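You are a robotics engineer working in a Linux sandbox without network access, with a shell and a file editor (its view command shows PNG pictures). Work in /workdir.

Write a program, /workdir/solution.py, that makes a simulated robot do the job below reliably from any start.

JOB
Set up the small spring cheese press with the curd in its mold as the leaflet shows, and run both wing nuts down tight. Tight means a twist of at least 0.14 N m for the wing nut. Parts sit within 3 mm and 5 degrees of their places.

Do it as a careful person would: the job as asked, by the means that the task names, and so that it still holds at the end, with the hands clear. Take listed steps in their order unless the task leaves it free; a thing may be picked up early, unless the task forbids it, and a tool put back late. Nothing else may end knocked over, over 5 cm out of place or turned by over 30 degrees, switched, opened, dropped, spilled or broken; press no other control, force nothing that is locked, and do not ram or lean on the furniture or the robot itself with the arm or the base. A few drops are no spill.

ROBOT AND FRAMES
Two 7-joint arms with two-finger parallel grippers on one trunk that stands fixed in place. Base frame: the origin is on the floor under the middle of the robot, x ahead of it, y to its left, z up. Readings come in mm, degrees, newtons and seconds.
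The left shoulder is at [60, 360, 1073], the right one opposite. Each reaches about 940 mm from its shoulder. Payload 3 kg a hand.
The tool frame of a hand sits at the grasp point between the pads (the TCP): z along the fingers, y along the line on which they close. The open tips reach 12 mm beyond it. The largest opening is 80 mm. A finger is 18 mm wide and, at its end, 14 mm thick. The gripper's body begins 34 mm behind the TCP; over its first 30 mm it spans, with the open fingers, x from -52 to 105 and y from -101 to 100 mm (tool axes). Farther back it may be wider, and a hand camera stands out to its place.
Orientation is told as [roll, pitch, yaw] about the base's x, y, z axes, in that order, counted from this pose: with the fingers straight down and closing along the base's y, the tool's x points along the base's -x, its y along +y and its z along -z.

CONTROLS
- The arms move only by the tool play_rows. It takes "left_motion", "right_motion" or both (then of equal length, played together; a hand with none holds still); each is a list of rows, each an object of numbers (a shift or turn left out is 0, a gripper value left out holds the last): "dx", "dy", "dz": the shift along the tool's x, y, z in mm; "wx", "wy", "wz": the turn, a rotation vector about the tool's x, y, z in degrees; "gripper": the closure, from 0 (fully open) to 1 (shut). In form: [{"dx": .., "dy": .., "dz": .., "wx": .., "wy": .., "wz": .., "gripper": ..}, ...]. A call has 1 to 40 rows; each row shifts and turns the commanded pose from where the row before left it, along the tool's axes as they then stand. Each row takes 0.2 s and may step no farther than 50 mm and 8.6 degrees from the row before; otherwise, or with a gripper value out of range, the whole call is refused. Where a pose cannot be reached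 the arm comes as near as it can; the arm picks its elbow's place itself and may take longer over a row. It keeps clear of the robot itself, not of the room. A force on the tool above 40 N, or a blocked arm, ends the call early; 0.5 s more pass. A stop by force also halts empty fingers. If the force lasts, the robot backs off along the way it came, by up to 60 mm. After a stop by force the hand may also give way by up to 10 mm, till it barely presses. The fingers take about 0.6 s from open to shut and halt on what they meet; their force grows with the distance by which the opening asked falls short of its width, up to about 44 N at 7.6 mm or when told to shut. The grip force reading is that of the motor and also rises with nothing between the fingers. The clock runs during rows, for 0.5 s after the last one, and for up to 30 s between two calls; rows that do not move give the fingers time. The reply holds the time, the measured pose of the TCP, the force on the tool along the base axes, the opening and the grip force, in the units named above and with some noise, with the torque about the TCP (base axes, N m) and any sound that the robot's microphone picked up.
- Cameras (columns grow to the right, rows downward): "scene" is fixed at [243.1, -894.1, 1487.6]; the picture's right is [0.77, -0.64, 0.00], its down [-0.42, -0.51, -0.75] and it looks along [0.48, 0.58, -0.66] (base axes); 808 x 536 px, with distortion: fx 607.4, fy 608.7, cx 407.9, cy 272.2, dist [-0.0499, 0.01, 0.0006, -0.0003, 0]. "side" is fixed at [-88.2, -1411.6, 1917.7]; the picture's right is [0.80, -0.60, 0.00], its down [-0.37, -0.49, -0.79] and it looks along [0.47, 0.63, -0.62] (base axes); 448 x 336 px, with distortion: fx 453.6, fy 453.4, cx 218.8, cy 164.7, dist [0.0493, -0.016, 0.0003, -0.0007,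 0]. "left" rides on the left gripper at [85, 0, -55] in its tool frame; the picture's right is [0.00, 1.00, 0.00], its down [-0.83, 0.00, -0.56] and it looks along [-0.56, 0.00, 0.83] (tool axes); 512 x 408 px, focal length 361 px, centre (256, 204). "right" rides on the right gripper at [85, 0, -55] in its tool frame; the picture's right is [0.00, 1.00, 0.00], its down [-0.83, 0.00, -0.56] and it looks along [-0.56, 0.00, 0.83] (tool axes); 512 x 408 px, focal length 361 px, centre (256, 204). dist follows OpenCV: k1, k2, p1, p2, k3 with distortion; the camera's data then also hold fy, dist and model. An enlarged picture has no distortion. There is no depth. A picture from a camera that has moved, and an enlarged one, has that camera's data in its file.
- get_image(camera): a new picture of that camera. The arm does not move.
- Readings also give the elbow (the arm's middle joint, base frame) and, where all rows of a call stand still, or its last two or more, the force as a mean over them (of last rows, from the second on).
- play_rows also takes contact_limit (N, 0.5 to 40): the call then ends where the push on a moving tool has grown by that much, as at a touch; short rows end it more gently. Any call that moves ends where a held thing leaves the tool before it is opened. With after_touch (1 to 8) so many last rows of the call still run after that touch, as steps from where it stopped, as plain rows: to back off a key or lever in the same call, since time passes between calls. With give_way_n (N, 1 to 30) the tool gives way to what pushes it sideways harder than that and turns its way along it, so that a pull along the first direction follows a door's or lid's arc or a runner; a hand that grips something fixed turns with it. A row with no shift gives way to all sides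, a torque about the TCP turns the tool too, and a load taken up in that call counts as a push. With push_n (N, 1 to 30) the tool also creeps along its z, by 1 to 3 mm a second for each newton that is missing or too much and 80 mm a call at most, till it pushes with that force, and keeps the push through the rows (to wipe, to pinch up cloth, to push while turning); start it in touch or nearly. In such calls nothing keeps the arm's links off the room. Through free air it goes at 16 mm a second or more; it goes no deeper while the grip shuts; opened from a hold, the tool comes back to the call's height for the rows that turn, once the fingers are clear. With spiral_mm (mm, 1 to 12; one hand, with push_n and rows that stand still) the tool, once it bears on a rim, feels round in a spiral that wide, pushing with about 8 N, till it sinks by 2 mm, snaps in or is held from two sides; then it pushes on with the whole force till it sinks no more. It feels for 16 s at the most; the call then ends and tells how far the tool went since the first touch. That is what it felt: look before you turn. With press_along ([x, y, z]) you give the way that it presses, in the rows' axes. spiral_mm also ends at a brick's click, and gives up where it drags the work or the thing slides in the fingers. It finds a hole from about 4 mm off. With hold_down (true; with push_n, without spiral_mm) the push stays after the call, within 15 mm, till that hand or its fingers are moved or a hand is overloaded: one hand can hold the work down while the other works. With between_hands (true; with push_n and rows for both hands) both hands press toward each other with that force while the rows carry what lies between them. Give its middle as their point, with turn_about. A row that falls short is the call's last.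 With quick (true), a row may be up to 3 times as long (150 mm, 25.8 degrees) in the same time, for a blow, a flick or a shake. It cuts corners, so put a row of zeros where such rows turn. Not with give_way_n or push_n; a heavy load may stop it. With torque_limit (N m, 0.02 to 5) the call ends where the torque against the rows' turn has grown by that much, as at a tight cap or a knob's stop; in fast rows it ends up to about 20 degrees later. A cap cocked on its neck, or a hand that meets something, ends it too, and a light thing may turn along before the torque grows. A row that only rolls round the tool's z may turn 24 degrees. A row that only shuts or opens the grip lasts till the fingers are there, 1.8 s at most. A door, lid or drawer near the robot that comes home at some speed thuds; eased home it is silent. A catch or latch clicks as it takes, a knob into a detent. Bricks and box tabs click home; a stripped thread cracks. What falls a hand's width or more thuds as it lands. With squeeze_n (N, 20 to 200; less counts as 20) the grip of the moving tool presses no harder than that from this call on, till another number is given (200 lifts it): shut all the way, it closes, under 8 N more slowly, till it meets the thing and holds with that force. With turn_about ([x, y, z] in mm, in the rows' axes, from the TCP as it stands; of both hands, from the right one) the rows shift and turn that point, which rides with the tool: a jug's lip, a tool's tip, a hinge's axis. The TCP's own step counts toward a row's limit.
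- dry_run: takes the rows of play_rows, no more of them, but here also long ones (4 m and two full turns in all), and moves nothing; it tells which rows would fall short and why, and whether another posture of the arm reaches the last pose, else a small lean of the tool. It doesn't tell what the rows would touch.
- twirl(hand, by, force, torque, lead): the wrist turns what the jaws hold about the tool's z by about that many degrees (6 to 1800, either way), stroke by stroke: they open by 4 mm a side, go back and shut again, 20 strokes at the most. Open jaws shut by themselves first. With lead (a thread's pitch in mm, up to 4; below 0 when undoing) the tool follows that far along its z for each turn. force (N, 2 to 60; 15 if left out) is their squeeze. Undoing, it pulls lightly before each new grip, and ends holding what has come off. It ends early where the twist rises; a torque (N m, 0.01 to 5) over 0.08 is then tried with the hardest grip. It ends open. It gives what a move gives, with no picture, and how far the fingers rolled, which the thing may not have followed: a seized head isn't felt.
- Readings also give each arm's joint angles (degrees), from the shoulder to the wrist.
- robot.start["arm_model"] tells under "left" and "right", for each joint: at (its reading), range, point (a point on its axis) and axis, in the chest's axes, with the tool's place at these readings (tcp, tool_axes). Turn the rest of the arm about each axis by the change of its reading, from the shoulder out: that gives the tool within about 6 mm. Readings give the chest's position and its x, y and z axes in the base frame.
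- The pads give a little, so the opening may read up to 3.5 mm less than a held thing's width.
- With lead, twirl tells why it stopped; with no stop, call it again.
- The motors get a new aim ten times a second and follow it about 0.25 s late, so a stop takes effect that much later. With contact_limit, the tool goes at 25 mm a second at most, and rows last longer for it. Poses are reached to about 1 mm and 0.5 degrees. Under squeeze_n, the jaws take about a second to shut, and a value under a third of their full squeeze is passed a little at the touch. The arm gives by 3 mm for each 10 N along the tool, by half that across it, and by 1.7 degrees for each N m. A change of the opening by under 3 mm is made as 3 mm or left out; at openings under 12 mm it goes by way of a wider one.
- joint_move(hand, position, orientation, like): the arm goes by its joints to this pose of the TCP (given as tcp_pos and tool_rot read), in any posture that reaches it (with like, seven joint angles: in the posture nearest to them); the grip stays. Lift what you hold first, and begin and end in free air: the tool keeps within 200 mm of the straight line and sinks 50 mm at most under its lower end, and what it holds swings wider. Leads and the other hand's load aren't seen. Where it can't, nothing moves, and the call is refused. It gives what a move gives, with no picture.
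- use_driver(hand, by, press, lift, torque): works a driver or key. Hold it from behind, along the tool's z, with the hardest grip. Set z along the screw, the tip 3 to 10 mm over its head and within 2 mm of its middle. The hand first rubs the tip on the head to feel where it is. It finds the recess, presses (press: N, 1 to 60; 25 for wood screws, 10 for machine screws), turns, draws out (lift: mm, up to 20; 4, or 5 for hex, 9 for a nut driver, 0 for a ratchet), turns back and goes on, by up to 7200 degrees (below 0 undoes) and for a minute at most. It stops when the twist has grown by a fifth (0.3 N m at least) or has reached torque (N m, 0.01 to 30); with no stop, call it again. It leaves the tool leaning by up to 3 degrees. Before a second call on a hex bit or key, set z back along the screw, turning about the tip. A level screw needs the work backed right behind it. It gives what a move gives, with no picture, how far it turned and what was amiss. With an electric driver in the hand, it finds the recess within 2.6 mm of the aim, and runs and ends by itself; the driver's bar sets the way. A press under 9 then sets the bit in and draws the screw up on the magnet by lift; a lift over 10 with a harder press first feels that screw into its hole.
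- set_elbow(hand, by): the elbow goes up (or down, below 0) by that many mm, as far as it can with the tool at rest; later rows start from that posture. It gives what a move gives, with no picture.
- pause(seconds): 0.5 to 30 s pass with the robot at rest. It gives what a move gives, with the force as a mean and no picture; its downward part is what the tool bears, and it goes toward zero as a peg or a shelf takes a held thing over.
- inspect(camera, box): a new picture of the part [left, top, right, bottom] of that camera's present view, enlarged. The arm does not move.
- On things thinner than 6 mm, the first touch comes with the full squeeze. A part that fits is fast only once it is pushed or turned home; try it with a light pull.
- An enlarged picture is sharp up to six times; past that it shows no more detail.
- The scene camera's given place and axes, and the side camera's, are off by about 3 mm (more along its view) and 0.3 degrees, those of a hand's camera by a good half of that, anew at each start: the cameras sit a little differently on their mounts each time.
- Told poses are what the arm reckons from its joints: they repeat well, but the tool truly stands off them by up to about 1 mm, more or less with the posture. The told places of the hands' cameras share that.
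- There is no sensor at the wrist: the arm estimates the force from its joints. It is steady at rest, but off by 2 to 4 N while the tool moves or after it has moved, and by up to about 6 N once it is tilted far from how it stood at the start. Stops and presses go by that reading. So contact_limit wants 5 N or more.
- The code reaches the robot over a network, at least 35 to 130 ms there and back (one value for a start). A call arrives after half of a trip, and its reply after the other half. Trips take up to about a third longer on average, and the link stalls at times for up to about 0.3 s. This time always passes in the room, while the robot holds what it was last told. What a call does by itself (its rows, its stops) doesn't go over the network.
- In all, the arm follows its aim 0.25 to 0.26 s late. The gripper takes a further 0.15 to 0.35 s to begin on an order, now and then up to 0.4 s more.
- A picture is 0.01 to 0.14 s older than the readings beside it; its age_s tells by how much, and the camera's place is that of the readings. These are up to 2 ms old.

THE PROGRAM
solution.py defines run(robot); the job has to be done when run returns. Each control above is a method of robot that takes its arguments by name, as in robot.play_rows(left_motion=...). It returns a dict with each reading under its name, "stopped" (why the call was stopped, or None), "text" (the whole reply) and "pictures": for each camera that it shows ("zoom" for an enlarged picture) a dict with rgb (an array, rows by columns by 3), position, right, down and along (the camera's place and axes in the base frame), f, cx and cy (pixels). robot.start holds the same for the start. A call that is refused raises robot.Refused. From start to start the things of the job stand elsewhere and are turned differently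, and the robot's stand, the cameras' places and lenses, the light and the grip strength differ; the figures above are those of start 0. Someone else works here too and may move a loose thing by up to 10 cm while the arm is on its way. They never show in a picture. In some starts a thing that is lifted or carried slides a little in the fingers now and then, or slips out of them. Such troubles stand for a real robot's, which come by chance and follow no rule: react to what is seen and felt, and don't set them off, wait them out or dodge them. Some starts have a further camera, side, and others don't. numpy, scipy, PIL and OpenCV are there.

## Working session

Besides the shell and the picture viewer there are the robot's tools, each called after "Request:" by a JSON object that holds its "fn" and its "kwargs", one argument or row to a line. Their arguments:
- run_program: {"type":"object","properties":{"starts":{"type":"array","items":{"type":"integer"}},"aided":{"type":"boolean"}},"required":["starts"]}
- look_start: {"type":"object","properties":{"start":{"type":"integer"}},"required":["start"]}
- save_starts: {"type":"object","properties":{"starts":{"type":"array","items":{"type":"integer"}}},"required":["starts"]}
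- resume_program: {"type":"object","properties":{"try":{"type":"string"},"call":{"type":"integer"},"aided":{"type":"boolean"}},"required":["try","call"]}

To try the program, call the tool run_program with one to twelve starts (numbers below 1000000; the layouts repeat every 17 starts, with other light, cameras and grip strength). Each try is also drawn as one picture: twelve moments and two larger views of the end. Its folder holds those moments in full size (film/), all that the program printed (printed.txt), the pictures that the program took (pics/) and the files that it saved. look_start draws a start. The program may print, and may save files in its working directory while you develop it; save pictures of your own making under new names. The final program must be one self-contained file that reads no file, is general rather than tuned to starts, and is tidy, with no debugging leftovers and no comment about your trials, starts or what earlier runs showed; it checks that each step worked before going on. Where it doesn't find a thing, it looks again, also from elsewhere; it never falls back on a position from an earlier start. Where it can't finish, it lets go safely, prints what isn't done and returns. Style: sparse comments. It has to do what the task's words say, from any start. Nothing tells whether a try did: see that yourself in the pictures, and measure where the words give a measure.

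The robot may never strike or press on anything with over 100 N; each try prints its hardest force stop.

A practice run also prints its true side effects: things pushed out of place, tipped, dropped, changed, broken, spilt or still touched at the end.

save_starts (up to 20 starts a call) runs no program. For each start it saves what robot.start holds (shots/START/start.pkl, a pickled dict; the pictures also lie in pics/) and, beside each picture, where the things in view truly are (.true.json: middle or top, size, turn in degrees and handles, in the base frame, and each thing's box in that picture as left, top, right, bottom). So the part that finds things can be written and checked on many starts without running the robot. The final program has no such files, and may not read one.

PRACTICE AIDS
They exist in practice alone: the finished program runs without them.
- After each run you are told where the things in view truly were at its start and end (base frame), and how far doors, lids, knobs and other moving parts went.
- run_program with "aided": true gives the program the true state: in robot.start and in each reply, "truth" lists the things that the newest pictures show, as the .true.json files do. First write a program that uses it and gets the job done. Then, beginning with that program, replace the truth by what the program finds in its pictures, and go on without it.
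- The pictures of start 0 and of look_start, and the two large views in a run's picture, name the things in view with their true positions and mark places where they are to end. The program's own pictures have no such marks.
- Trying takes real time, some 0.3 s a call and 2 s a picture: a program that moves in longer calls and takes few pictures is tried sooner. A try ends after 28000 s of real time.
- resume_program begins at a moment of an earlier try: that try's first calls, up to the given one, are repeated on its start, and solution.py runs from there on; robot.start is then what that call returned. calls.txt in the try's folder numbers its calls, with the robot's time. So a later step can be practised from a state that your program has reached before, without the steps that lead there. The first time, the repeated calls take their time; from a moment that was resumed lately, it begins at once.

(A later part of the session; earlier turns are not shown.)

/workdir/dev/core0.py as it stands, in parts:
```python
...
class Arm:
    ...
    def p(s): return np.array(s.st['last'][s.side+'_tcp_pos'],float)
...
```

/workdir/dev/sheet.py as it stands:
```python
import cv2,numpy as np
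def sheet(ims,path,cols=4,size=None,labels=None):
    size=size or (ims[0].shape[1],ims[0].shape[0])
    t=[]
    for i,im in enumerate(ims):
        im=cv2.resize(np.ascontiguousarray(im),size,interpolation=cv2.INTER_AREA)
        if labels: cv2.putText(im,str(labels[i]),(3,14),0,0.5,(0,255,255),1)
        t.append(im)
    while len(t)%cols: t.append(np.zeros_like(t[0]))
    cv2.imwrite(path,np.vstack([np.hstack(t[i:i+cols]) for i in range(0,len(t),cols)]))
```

View /workdir/dev/v.png

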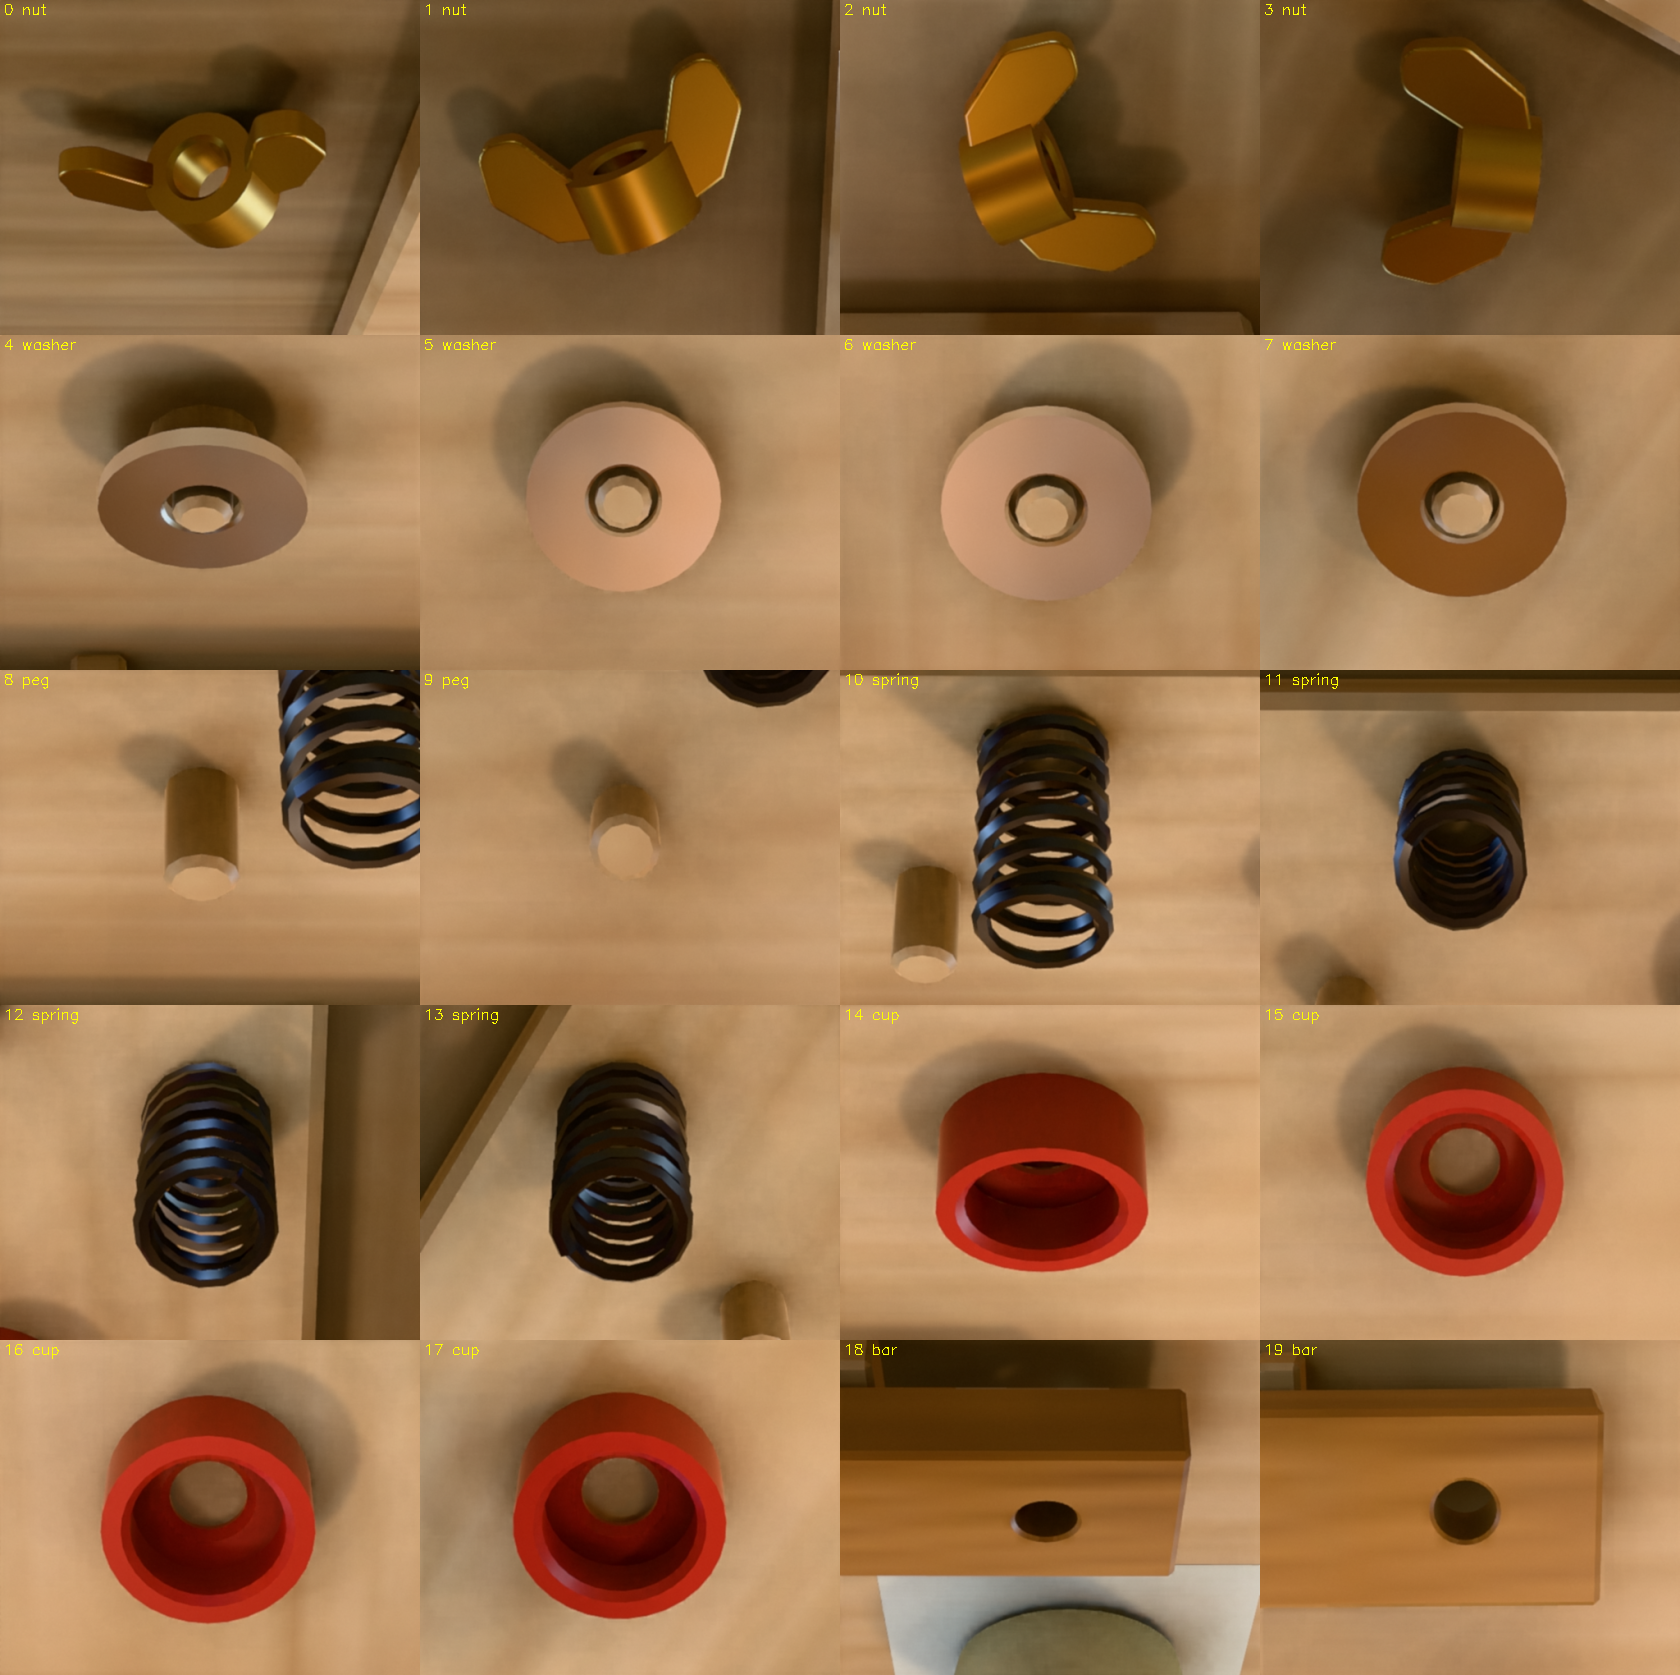

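View /workdir/dev/v2.png

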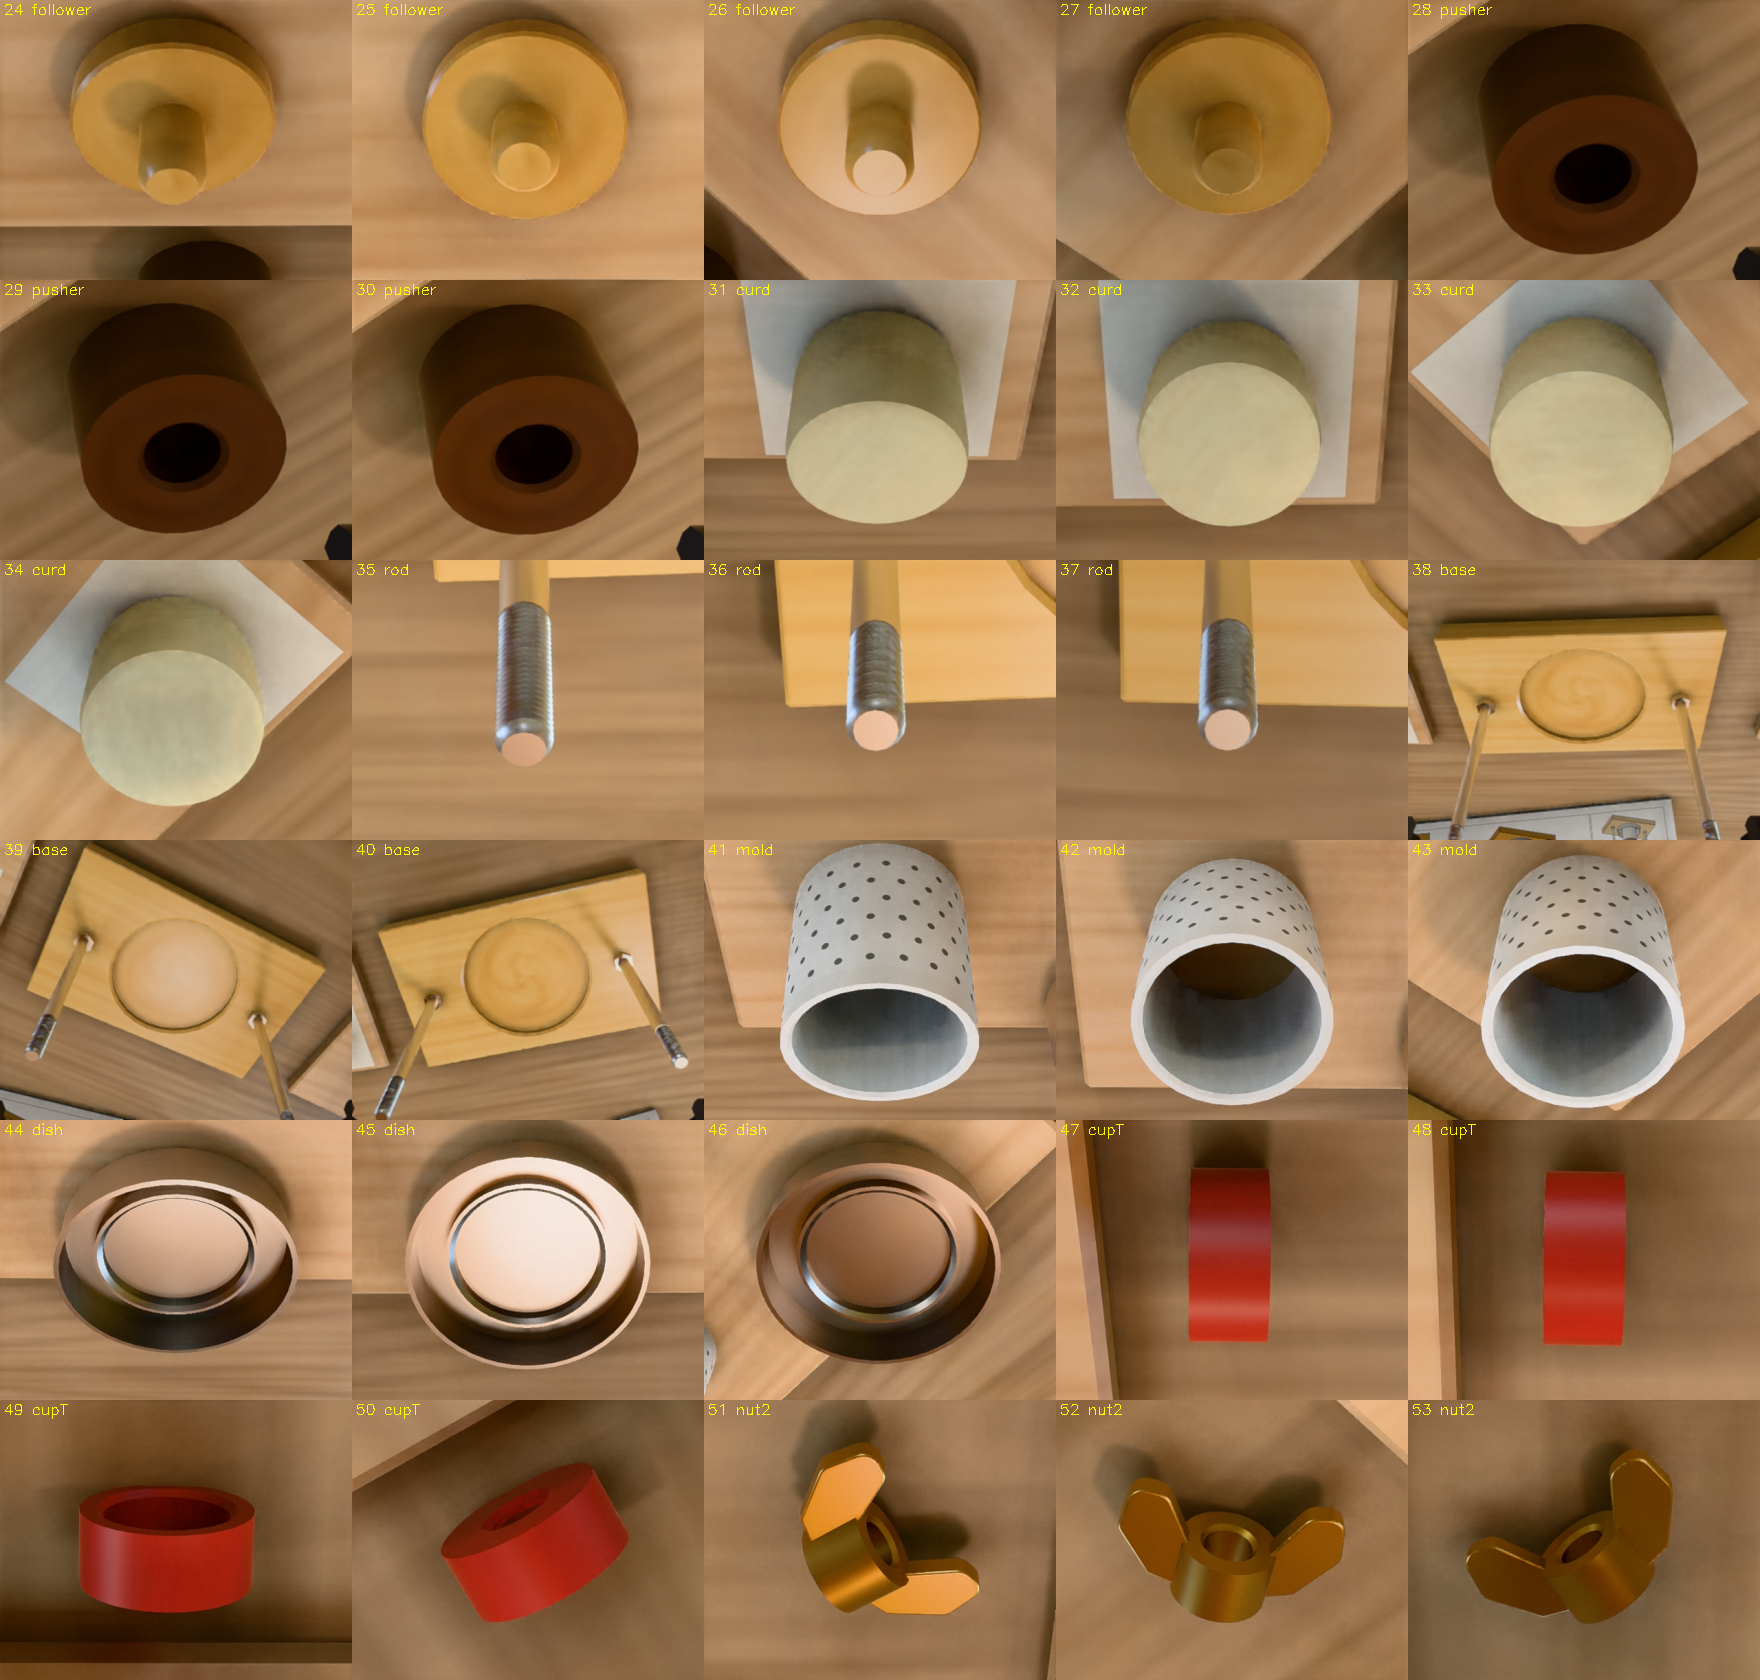

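```bash
cd /workdir; cat > dev/rect.py <<'EOF'
import numpy as np,cv2
def proj(c,P):
    d=np.asarray(P,float)-c['position']; z=d@c['along']
    return np.stack([c['cx']+c['f']*(d@c['right'])/z,c['cy']+c['f']*(d@c['down'])/z],-1)
def rect(c,O,ex,ey,half,px=20,grid=5):
    g=np.arange(-half*px,half*px)/px
    P=np.array(O,float)+g[None,:,None]*np.array(ex,float)-g[:,None,None]*np.array(ey,float)
    u=proj(c,P).astype(np.float32)
    im=cv2.remap(c['rgb'][...,::-1].copy(),u[...,0],u[...,1],cv2.INTER_CUBIC)
    im=np.clip((im/255.)**0.7*255,0,255).astype(np.uint8)
    if grid:
      for k in range(-(half//grid)*grid,half+1,grid):
        i=int((k+half)*px)
        im[::4,min(i,im.shape[1]-1)]=(255,255,0) if k else (255,0,255); im[min(i,im.shape[0]-1),::4]=(255,255,0) if k else (255,0,255)
    return im
EOF
python3 - <<'EOF'
import sys; sys.path.insert(0,'dev')
from sheet import sheet
from rect import *
import pickle
d=pickle.load(open('dev/close3.pkl','rb'))
print(d[1][2]['f'],d[1][2]['cx'],d[1][2]['cy'])
ims=[]
for i,yaw in ((1,-67),(2,-67),(51,-146),(52,-146)):
    a=np.radians(yaw); ex=np.array([np.cos(a),np.sin(a),0]); ey=np.array([-np.sin(a),np.cos(a),0])
    P=np.array(d[i][1],float); P[2]=755.3
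    ims.append(rect(d[i][2],P,ex,ey,24,16))
sheet([i[130:-130] for i in ims],'dev/v.png',2)
EOF
```

```text
1695.7 239.6 204.0
```

View /workdir/dev/v.png

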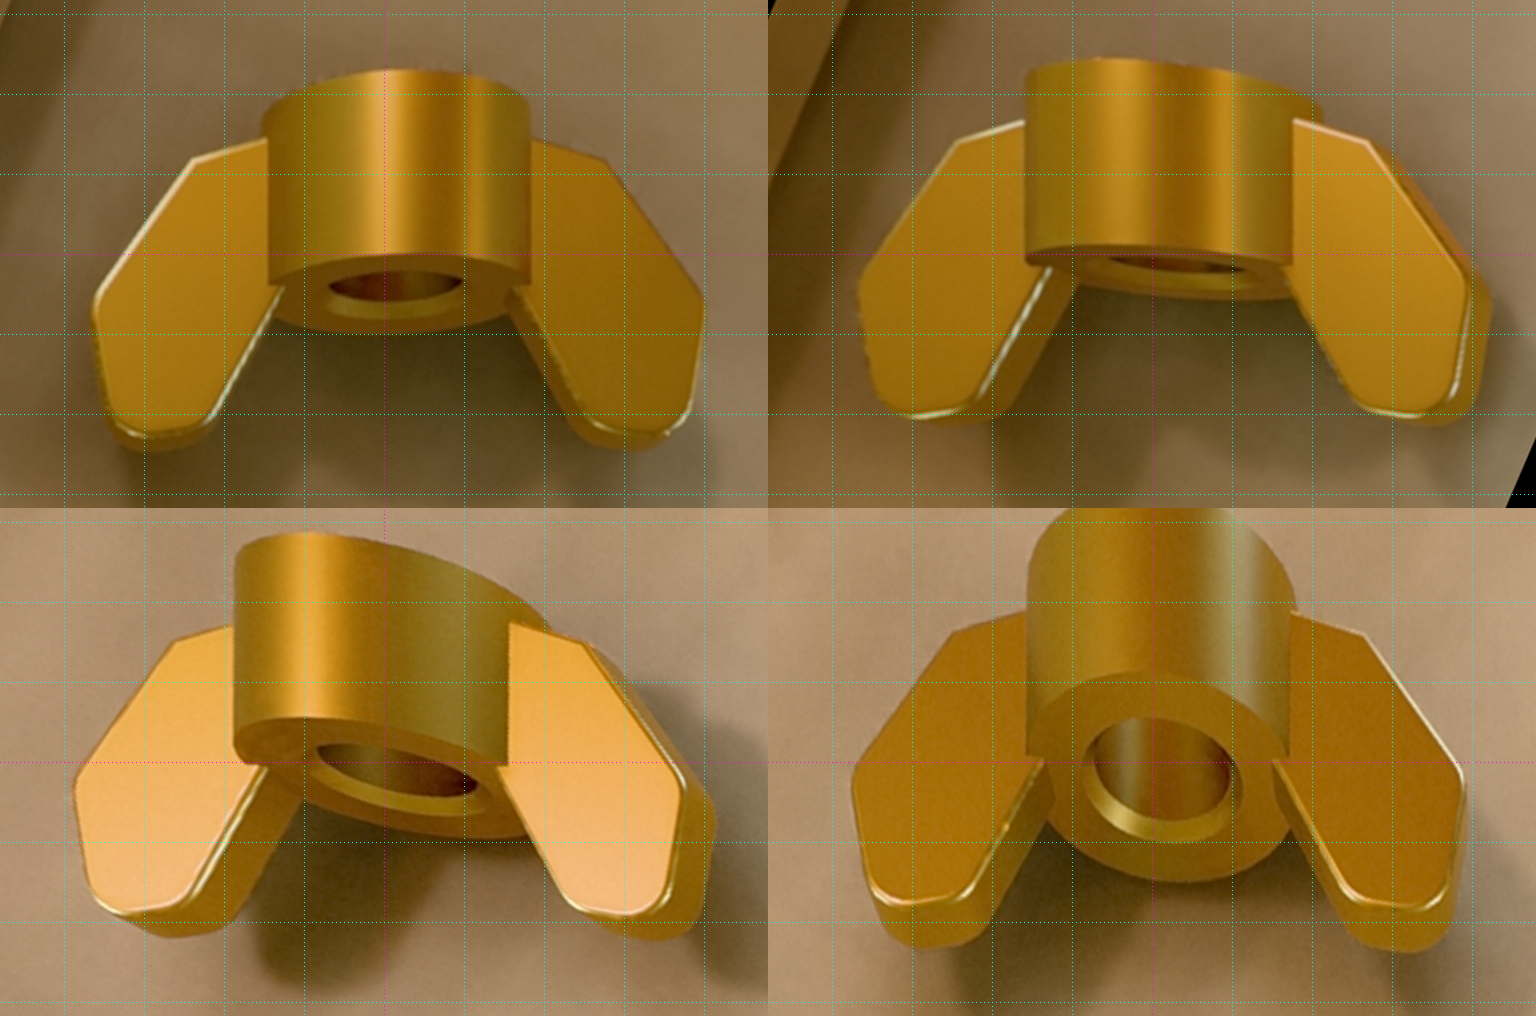

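```bash
cd /workdir; mkdir -p src; cat > src/a_geom.py <<'EOF'
"""Assembles the spring cheese press and tightens its wing nuts.

Parts are found by fitting edge models to the pictures of the hand cameras.
Lengths are in mm, angles in degrees, poses are 4x4 matrices in the base frame.
"""
import itertools

import cv2
import numpy as np
from scipy.spatial.transform import Rotation

UP = np.array([0.0, 0.0, 1.0])


# ---------------------------------------------------------------- geometry

def unit(v):
    v = np.asarray(v, float)
    return v / np.maximum(np.linalg.norm(v, axis=-1, keepdims=True), 1e-9)


def length(v):
    return float(np.linalg.norm(v))


def turn(axis, angle):
    return Rotation.from_rotvec(unit(axis) * angle, degrees=True).as_matrix()


def rotvec(R):
    return Rotation.from_matrix(R).as_rotvec(degrees=True)


def heading(angle):
    return np.array([np.cos(np.radians(angle)), np.sin(np.radians(angle)), 0.0])


def bearing(v):
    return float(np.degrees(np.arctan2(v[1], v[0])))


def wrap(angle):
    return (angle + 180.0) % 360.0 - 180.0


def between(a, b):
    return float(np.degrees(np.arccos(np.clip(unit(a) @ unit(b), -1, 1))))


def align(a, b):
    """The smallest rotation that takes direction a to b."""
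    axis = np.cross(a, b)
    if length(axis) < 1e-6:
        axis = np.cross(a, [1.0, 0.01, 0.0])
    return turn(axis, between(a, b))


def pose(position=(0, 0, 0), R=None):
    T = np.eye(4)
    T[:3, 3] = position
    if R is not None:
        T[:3, :3] = R
    return T


def inverse(T):
    return pose(-T[:3, :3].T @ T[:3, 3], T[:3, :3].T)


def apply(T, points):
    return np.asarray(points, float) @ T[:3, :3].T + T[:3, 3]


def shifted(T, by):
    return pose(T[:3, 3] + by, T[:3, :3])


def rotated(T, R, about):
    return pose(about + R @ (T[:3, 3] - about), R @ T[:3, :3])


def lean(T):
    return between(T[:3, 2], UP)


def tool_axes(yaw, tilt=0.0):
    """Fingers down; a positive tilt raises the camera's side."""
    return turn(UP, yaw) @ np.diag([-1.0, 1.0, -1.0]) @ turn([0, 1, 0], tilt)


class Block:
    """A convex polygon, drawn out along one of the axes."""

    def __init__(self, polygon, low, high, axis=2):
        polygon = np.array(polygon, float)
        self.faces = [np.insert(polygon, axis, level, axis=1) for level in (low, high)]
        sides = np.roll(polygon, -1, 0) - polygon
        normals = unit(np.c_[sides[:, 1], -sides[:, 0]])
        normals *= np.sign(((polygon - polygon.mean(0)) * normals).sum(1))[:, None]
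        way = np.eye(3)[axis]
        self.normals = np.vstack([np.insert(normals, axis, 0, axis=1), way, -way])
        self.levels = np.r_[(normals * polygon).sum(1), high, -low]

    @classmethod
    def box(cls, x, y, z):
        return cls([(x[0], y[0]), (x[1], y[0]), (x[1], y[1]), (x[0], y[1])], *z)

    def lines(self):
        return [pair for face in self.faces for pair in zip(face, np.roll(face, -1, 0))]

    def hull(self):
        return np.vstack(self.faces)

    def distance(self, points):
        out = points @ self.normals.T - self.levels
        return np.linalg.norm(np.maximum(out, 0), axis=-1) + np.minimum(out.max(-1), 0)

    def hides(self, points, rays, margin):
        gap = self.levels + margin - points @ self.normals.T
        rate = rays @ self.normals.T
        t = gap / np.where(np.abs(rate) < 1e-9, 1e-9, rate)
        enter = np.where(rate <= -1e-9, t, 0).max(1)
        leave = np.where(rate > -1e-9, t, np.inf).min(1)
        return leave > np.maximum(enter, 0)


class Tube:
    """An upright hollow cylinder."""

    def __init__(self, inner, outer, low, high, x=0.0, outline=True):
        self.inner, self.outer, self.low, self.high = inner, outer, low, high
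        self.x, self.outline = x, outline

    def hull(self):
        return np.vstack([ring(self.outer, z, self.x, count=24)[0] for z in (self.low, self.high)])

    def distance(self, points):
        r = np.hypot(points[..., 0] - self.x, points[..., 1])
        across = np.maximum(r - self.outer, self.inner - r if self.inner else -np.inf)
        along = np.maximum(points[..., 2] - self.high, self.low - points[..., 2])
        outside = np.hypot(np.maximum(across, 0), np.maximum(along, 0))
        return outside + np.minimum(np.maximum(across, along), 0)

    def hides(self, points, rays, margin):
        x, y, z = points[:, 0] - self.x, points[:, 1], points[:, 2]
        rise = np.where(np.abs(rays[:, 2]) < 1e-9, 1e-9, rays[:, 2])
        ends = np.sort([(self.low - margin - z) / rise, (self.high + margin - z) / rise], axis=0)
        a = np.maximum(rays[:, 0] ** 2 + rays[:, 1] ** 2, 1e-12)
        middle = -(x * rays[:, 0] + y * rays[:, 1]) / a

        def half(radius):
            return np.sqrt(np.maximum(middle ** 2 - (x * x + y * y - radius ** 2) / a, 0))

        outer = half(self.outer + margin)
        inner = half(self.inner - margin) if self.inner else 0.0
        enter, leave = np.maximum(ends[0], 0), ends[1]
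        first = np.minimum(leave, middle - inner) > np.maximum(enter, middle - outer)
        second = np.minimum(leave, middle + outer) > np.maximum(enter, middle + inner)
        return first | second


def ring(radius, z, x=0.0, count=48):
    a = (np.arange(count) + 0.5) * 2 * np.pi / count
    zero = np.zeros(count)
    return (np.c_[x + radius * np.cos(a), radius * np.sin(a), zero + z],
            np.c_[-np.sin(a), np.cos(a), zero])


def segment(a, b, step):
    a, b = np.asarray(a, float), np.asarray(b, float)
    count = max(1, int(round(length(b - a) / step)))
    t = (np.arange(count)[:, None] + 0.5) / count
    return a + t * (b - a), np.tile(unit(b - a), (count, 1))


class Shape:
    """Solids that hide and collide, and the edges that show in a picture."""

    def __init__(self, solids, rings=(), lines=(), step=1.5, round_=True):
        self.solids, self.step, self.round = solids, step, round_
        pieces = [ring(*r, count=max(12, int(2 * np.pi * r[0] / step))) for r in rings]
        pieces += [segment(a, b, step) for a, b in lines]
        self.points = np.vstack([p[0] for p in pieces] or [np.zeros((0, 3))])
        self.tangents = np.vstack([p[1] for p in pieces] or [np.zeros((0, 3))])
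        self.hull = np.vstack([s.hull() for s in solids])
        self.height = self.hull[:, 2].max()
        self.middle = np.array([0, 0, (self.hull[:, 2].min() + self.height) / 2])
        self.radius = np.linalg.norm(self.hull - self.middle, axis=1).max()

    def distance(self, points):
        return np.min([s.distance(points) for s in self.solids], axis=0)

    def hides(self, points, eye, margin):
        rays = unit(eye - points)
        return np.any([s.hides(points, rays, margin) for s in self.solids], axis=0)

    def edges(self, eye):
        """Points and tangents of the edges that are seen from the eye."""
        pieces = [(self.points, self.tangents)]
        for s in self.solids:
            if isinstance(s, Tube) and s.outline:
                way = eye[:2] - [s.x, 0]
                if length(way) > 1.5 * s.outer:
                    spread = np.degrees(np.arccos(s.outer / length(way)))
                    for side in (-1, 1):
                        foot = s.outer * heading(bearing(way) + side * spread) + [s.x, 0, 0]
                        steep = length(way) / length(eye - foot)
                        pieces.append(segment(foot + s.low * UP, foot + s.high * UP, self.step / steep))
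        points, tangents = (np.vstack(p) for p in zip(*pieces))
        seen = ~self.hides(points, eye, -0.12)
        return points[seen], tangents[seen]
EOF
cat > src/c_fit.py <<'EOF'


# ---------------------------------------------------------------- edge fitting

class View:
    """A picture with its camera; covers are the shapes that stand in its way."""

    def __init__(self, rgb, camera, f, centre, covers=()):
        self.rgb, self.camera, self.f, self.centre = rgb, camera, f, np.array(centre, float)
        self.eye = camera[:3, 3]
        self.covers = list(covers)
        self.size = np.array(rgb.shape[1::-1])
        light = np.log(rgb.astype(np.float32) + 14.0)
        mix = np.float32([[0.35, 0.5, 0.15], [1.6, -1.6, 0], [0.4, 0.4, -0.8]])
        self.tones = light @ mix.T
        self.slopes = {}

    def depth(self, points):
        return (points - self.eye) @ self.camera[:3, 2]

    def project(self, points):
        q = (points - self.eye) @ self.camera[:3, :3]
        return self.centre + self.f * q[..., :2] / np.maximum(q[..., 2:], 1.0)

    def inside(self, pixels, border=2):
        return ((pixels >= border) & (pixels <= self.size - 1 - border)).all(-1)

    def on_level(self, pixels, z):
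        q = (np.asarray(pixels, float) - self.centre) / self.f
        rays = np.concatenate([q, np.ones_like(q[..., :1])], -1) @ self.camera[:3, :3].T
        return self.eye + rays * (z - self.eye[2]) / rays[..., 2:]

    def covered(self, points, margin=0.7):
        hidden = np.zeros(len(points), bool)
        for shape, T in self.covers:
            back = inverse(T)
            hidden |= shape.hides(apply(back, points), apply(back, self.eye), margin)
        return hidden

    def slope(self, blur):
        """Colour gradients at a blur in pixels, in units of a just clear edge."""
        level = int(round(2 * np.log2(max(blur, 1.0))))
        if level not in self.slopes:
            blur = 2 ** (level / 2)
            smooth = cv2.GaussianBlur(self.tones, (0, 0), blur)
            gx, gy = (cv2.Sobel(smooth, cv2.CV_32F, dx, 1 - dx, scale=blur / 3.2) for dx in (1, 0))
            usual = np.median(np.sqrt((gx[::4, ::4] ** 2 + gy[::4, ::4] ** 2).sum(-1)))
            clear = np.float32(0.03 + 1.5 * usual)
            self.slopes[level] = gx / clear, gy / clear
        return self.slopes[level]

    def outline(self, shape, T):
        """Edge points of a shape in the room and in the picture, with their normals there."""
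        points, tangents = shape.edges(apply(inverse(T), self.eye))
        points, tangents = apply(T, points), tangents @ T[:3, :3].T
        pixels = self.project(points)
        keep = self.inside(pixels) & ~self.covered(points)
        points, pixels = points[keep], pixels[keep]
        along = unit(self.project(points + 0.1 * tangents[keep]) - pixels)
        return points, pixels, np.c_[-along[:, 1], along[:, 0]]


def sample(image, pixels):
    pixels = pixels.astype(np.float32)
    return cv2.remap(image, pixels[..., 0], pixels[..., 1], cv2.INTER_LINEAR, borderMode=cv2.BORDER_REPLICATE)


def nearby_edges(view, pixels, normals, scale, reach):
    """Offsets in mm and strengths of the picture's edges across each model point."""
    steps = np.linspace(-reach, reach, 31)
    line = pixels[:, None] + normals[:, None] * (steps * scale[:, None])[..., None]
    gx, gy = (sample(g, line) for g in view.slope(max(0.12, reach / 9) * np.median(scale)))
    nx, ny = normals[:, 0, None, None], normals[:, 1, None, None]
    across = np.linalg.norm(gx * nx + gy * ny, axis=-1)
    along = np.linalg.norm(gy * nx - gx * ny, axis=-1)
    left, mid, right = across[:, :-2], across[:, 1:-1], across[:, 2:]
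    peak = (mid >= left) & (mid > right)
    offsets = steps[1:-1] + np.where(peak, (right - left) / (2 * (2 * mid - left - right) + 1e-9), 0) * reach / 15
    power = mid ** 2
    return offsets, peak * power / (power + 1.0 + 6.0 * along[:, 1:-1] ** 2)


def fit(shape, start, views, scales=(2.0, 1.0, 0.5, 0.25), loose=(10, 10, 10, 20, 20, 20), slack=0.6):
    """Draws a shape's edges onto those of the pictures. Gives its pose and a score from 0 to 1.

    loose says how far the pose may stray from start, slack how far off each camera may stand.
    """
    T, count = start, len(views)
    spread = np.r_[loose[:3], np.radians(loose[3:]), np.full(2 * count, slack if count > 1 else 1e-3)]
    moved = np.zeros(6 + 2 * count)
    score = 0.0
    for sigma in scales:
        middle = apply(T, shape.middle)
        rows, offsets, strengths = [], [], []
        for i, view in enumerate(views):
            points, pixels, normals = view.outline(shape, T)
            if len(points) < 8:
                continue
            scale = view.f / view.depth(points)
            slant = -((pixels - view.centre) * normals).sum(1) / view.f
            way = np.c_[normals, slant] @ view.camera[:3, :3].T
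            J = np.zeros((len(points), len(moved)))
            J[:, :3], J[:, 3:6], J[:, 6 + 2 * i:8 + 2 * i] = way, np.cross(points - middle, way), normals
            pixels = pixels + moved[6 + 2 * i:8 + 2 * i] * scale[:, None]
            found = nearby_edges(view, pixels, normals, scale, 3.5 * sigma)
            rows.append(J), offsets.append(found[0]), strengths.append(found[1])
        if not rows:
            return T, 0.0
        J, offsets, strengths = np.vstack(rows), np.vstack(offsets), np.vstack(strengths)
        every = np.arange(len(J))
        step = np.zeros(len(moved))
        for width in np.array([1.3, 1.1, 1.0, 0.9, 0.8, 0.7]) * sigma:
            votes = strengths * np.exp(-0.5 * ((offsets - (J @ step)[:, None]) / width) ** 2)
            best = votes.argmax(1)
            weight = votes[every, best] / (1.5 * sigma) ** 2
            step = np.linalg.solve((J.T * weight) @ J + np.diag(spread ** -2),
                                   J.T @ (weight * offsets[every, best]) - moved / spread ** 2)
        score = float((strengths * np.exp(-0.5 * ((offsets - (J @ step)[:, None]) / sigma) ** 2)).max(1).mean())
        moved += step
        T = shifted(rotated(T, Rotation.from_rotvec(step[3:6]).as_matrix(), middle), step[:3])
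    fit.last = (J, offsets, strengths, step, moved)
    return T, score
EOF
cat > src/b_parts.py <<'EOF'


# ---------------------------------------------------------------- the parts

def mirrored(polygon):
    return [(-a, b) for a, b in polygon]


def rectangle(x, y, z):
    return Block.box((-x, x), (-y, y), (z - 1, z)).lines()[4:]


ROD_X, ROD_TOP, SLAB, RECESS = 75.0, 159.5, 20.0, 16.0
WING = [(8.2, 2), (12.9, 3.3), (19.25, 12), (18.3, 18.5), (16.8, 20.3), (14.5, 20.6), (12, 19.6), (7.1, 11)]
WINGS = [Block(w, -2.1, 2.1, axis=1) for w in (WING, mirrored(WING))]

SHAPES = {
    'base': Shape([Block.box((-100, 100), (-62, 62), (0, RECESS)), Tube(48.8, 62, RECESS, SLAB, outline=False)]
                  + [Tube(0, 4, SLAB + 6, ROD_TOP - 1, x) for x in (-ROD_X, ROD_X)],
                  rings=[(48.8, SLAB), (48.8, RECESS), (3.1, ROD_TOP, -ROD_X), (3.1, ROD_TOP, ROD_X)],
                  lines=rectangle(99.5, 61.5, SLAB) + rectangle(100, 62, 0.5), step=4, round_=False),
    'dish': Shape([Tube(46, 48, 0, 22), Tube(0, 47, 0, 2, outline=False), Tube(30, 33, 2, 6, outline=False)],
                  rings=[(48, 22), (46, 22), (48, 0), (33, 6), (31, 6)], step=4),
    'mold': Shape([Tube(26, 29.2, 0, 60)], rings=[(29.2, 60), (26.5, 60), (29.2, 0)], step=2.5),
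    'curd': Shape([Tube(0, 25, 0, 42)], rings=[(25, 42), (25, 0)], step=2.5),
    'follower': Shape([Tube(0, 25.3, 0, 10), Tube(0, 8, 10, 31)], rings=[(25.3, 9.5), (25.3, 0.5), (6.5, 32), (8, 10)], step=2),
    'pusher': Shape([Tube(8.6, 23.5, 0, 30)], rings=[(23.5, 30), (23.5, 0), (8.6, 29), (10, 30)], step=2),
    'bar': Shape([Block.box((-96, 96), (-16, 16), (0, 14))], rings=[(5, 14, -ROD_X), (5, 14, ROD_X)],
                 lines=rectangle(95.5, 15.5, 14) + rectangle(96, 16, 0.5), step=2.5, round_=False),
    'cup': Shape([Tube(9.2, 12.5, 0, 11), Tube(4.8, 12, 0, 3, outline=False)],
                 rings=[(12.5, 11), (12.5, 0), (10.2, 11), (9.2, 10), (4.8, 1)], step=1.2),
    'spring': Shape([Tube(6.3, 8.4, 0, 28)], rings=[(8.4, 27), (6.3, 27), (8.4, 1), (6.3, 1)], step=1.2),
    'washer': Shape([Tube(4.3, 12.5, 0, 2.5)], rings=[(12.5, 2.5), (12.5, 0), (5, 2.5)], step=1.2),
    'nut': Shape([Tube(4.2, 8.4, 0, 11)] + WINGS, rings=[(8.4, 0), (8.4, 11), (5, 11), (5, 0)],
                 lines=[line for w in WINGS for i, line in enumerate(w.lines()) if i % 8 < 7], step=1.2, round_=False),
}
EOF
cat > dev/lib.py <<'EOF'
import glob,sys,pickle
sys.path.insert(0,'/workdir/dev')
for _f in sorted(glob.glob('/workdir/src/[a-y]_*.py')): exec(compile(open(_f).read(),_f,'exec'))
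from sheet import sheet
def mkview(c,covers=()):
    cam=pose(c['position'],Rotation.from_matrix(np.c_[c['right'],c['down'],c['along']]).as_matrix())
    return View(c['rgb'],cam,c['f'],(c['cx']-0.5,c['cy']-0.5),covers)
def overlay(v,items,shift=(0,0),k=1):
    im=v.rgb[...,::-1].copy()
    if k!=1: im=cv2.resize(im,None,fx=k,fy=k,interpolation=cv2.INTER_CUBIC)
    for shape,T in items:
        P,u,n=v.outline(shape,T)
        if not len(P): continue
        u=u+np.array(shift)*(v.f/v.depth(P))[:,None]
        for a in (u+0.5)*k-0.5: cv2.circle(im,(int(a[0]*16),int(a[1]*16)),16,(0,255,0),-1,cv2.LINE_AA,4)
    return im
EOF
cat > dev/t1.py <<'EOF'
from lib import *
import time
d=pickle.load(open('dev/close3.pkl','rb'))
V=[mkview(z) for n,P,z in d]
def lying(yaw): return turn(UP,yaw)@turn([1,0,0],90)
cases=[('nut',[0,1,2,3],[673,-625,753],lying(-67)),('washer',[4,5,6,7],[685,-495,766],None),('spring',[10,11,12,13],[655,-419,771],None),
('cup',[14,15,16,17],[685,-375,762],None),('bar',[18,19,20,21,22,23],[755,-465,774],turn(UP,90)),('follower',[24,25,26,27],[827,-531,773],None),
('pusher',[28,29,30],[923,-520,760],None),('curd',[31,32,33,34],[839,-385,778],None),('base',[35,36,37,38,39,40],[814,-200,825],turn(UP,-87)),
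('mold',[41,42,43],[800,15,787],None),('dish',[44,45,46],[846,130,768],None),('nut',[51,52,53],[694,-78,753],lying(-146))]
if __name__=='__main__':
  ims=[]
  for name,ix,P,R in cases:
    s=SHAPES[name]; R=np.eye(3) if R is None else R
    T0=pose(np.array(P)-R@s.middle,R)
    t=time.time();T,sc=fit(s,T0,[V[i] for i in ix],slack=1.0)
    mv=fit.last[4]
    print(name,(apply(T,s.middle)-P).round(2),'lean %.1f'%lean(T),'sc %.2f'%sc,'t %.2f'%(time.time()-t),mv[6:].round(1))
    for j in ((0,2) if name!='base' else (1,4)): ims.append(overlay(V[ix[j]],[(s,T)],mv[6+2*j:8+2*j]))
  sheet(ims[:12],'dev/v.png',3); sheet(ims[12:],'dev/v2.png',3)
EOF
python3 dev/t1.py
```

```text
nut [-0.44 -0.87 -0.09] lean 89.6 sc 0.74 t 0.14 [-0.5  0.6 -0.3 -0.2 -0.6  0.5 -0.4 -0.3]
washer [-0.16 -0.53 -0.01] lean 0.2 sc 0.84 t 0.15 [-0.4  0.2 -0.2 -0.3 -0.5  0.7 -0.4 -0.5]
spring [ 0.42 -0.68 -0.11] lean 0.7 sc 0.59 t 0.14 [-0.4  1.2 -0.3 -0.5 -0.   1.4 -1.1  0.4]
cup [ 0.22 -0.43 -0.81] lean 0.1 sc 0.91 t 0.15 [-0.5  0.8 -0.4 -0.5  0.1  0.8 -1.1  0. ]
bar [ 0.37 -0.65 -0.6 ] lean 1.3 sc 0.85 t 0.19 [-0.5 -0.1  0.3 -0.7 -0.   0.5 -0.4  0.3  0.5 -0.5 -0.7 -0.1]
follower [-0.52 -0.41  1.08] lean 0.3 sc 0.67 t 0.11 [-0.4  0.1 -0.4 -0.2 -0.5  0.4 -0.3 -0.4]
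pusher [ 0.06 -1.05 -1.53] lean 0.2 sc 0.75 t 0.10 [ 0.1  0.  -0.1 -0.  -0.1 -0. ]
curd [  4.02  -0.39 -10.41] lean 0.3 sc 0.62 t 0.10 [-0.3  3.2 -0.3 -0.3  2.7  2.  -3.9  1.4]
base [-2.   -1.12  1.41] lean 0.4 sc 0.46 t 0.15 [ 0.3  0.2  0.   0.6 -0.   0.6  0.3 -0.5 -0.5  0.2  0.6 -0.1]
mold [-0.86 -0.03  1.17] lean 0.1 sc 0.63 t 0.08 [-0.2 -0.2  0.   0.2  0.1  0.1]
dish [-0.85 -0.45  0.91] lean 0.1 sc 0.49 t 0.08 [ 0.2 -0.2  0.4  0.3  0.  -0.1]
nut [ 0.41 -0.8  -0.06] lean 89.3 sc 0.77 t 0.11 [ 0.7  0.5 -0.2  0.4 -0.8  0.4]
```

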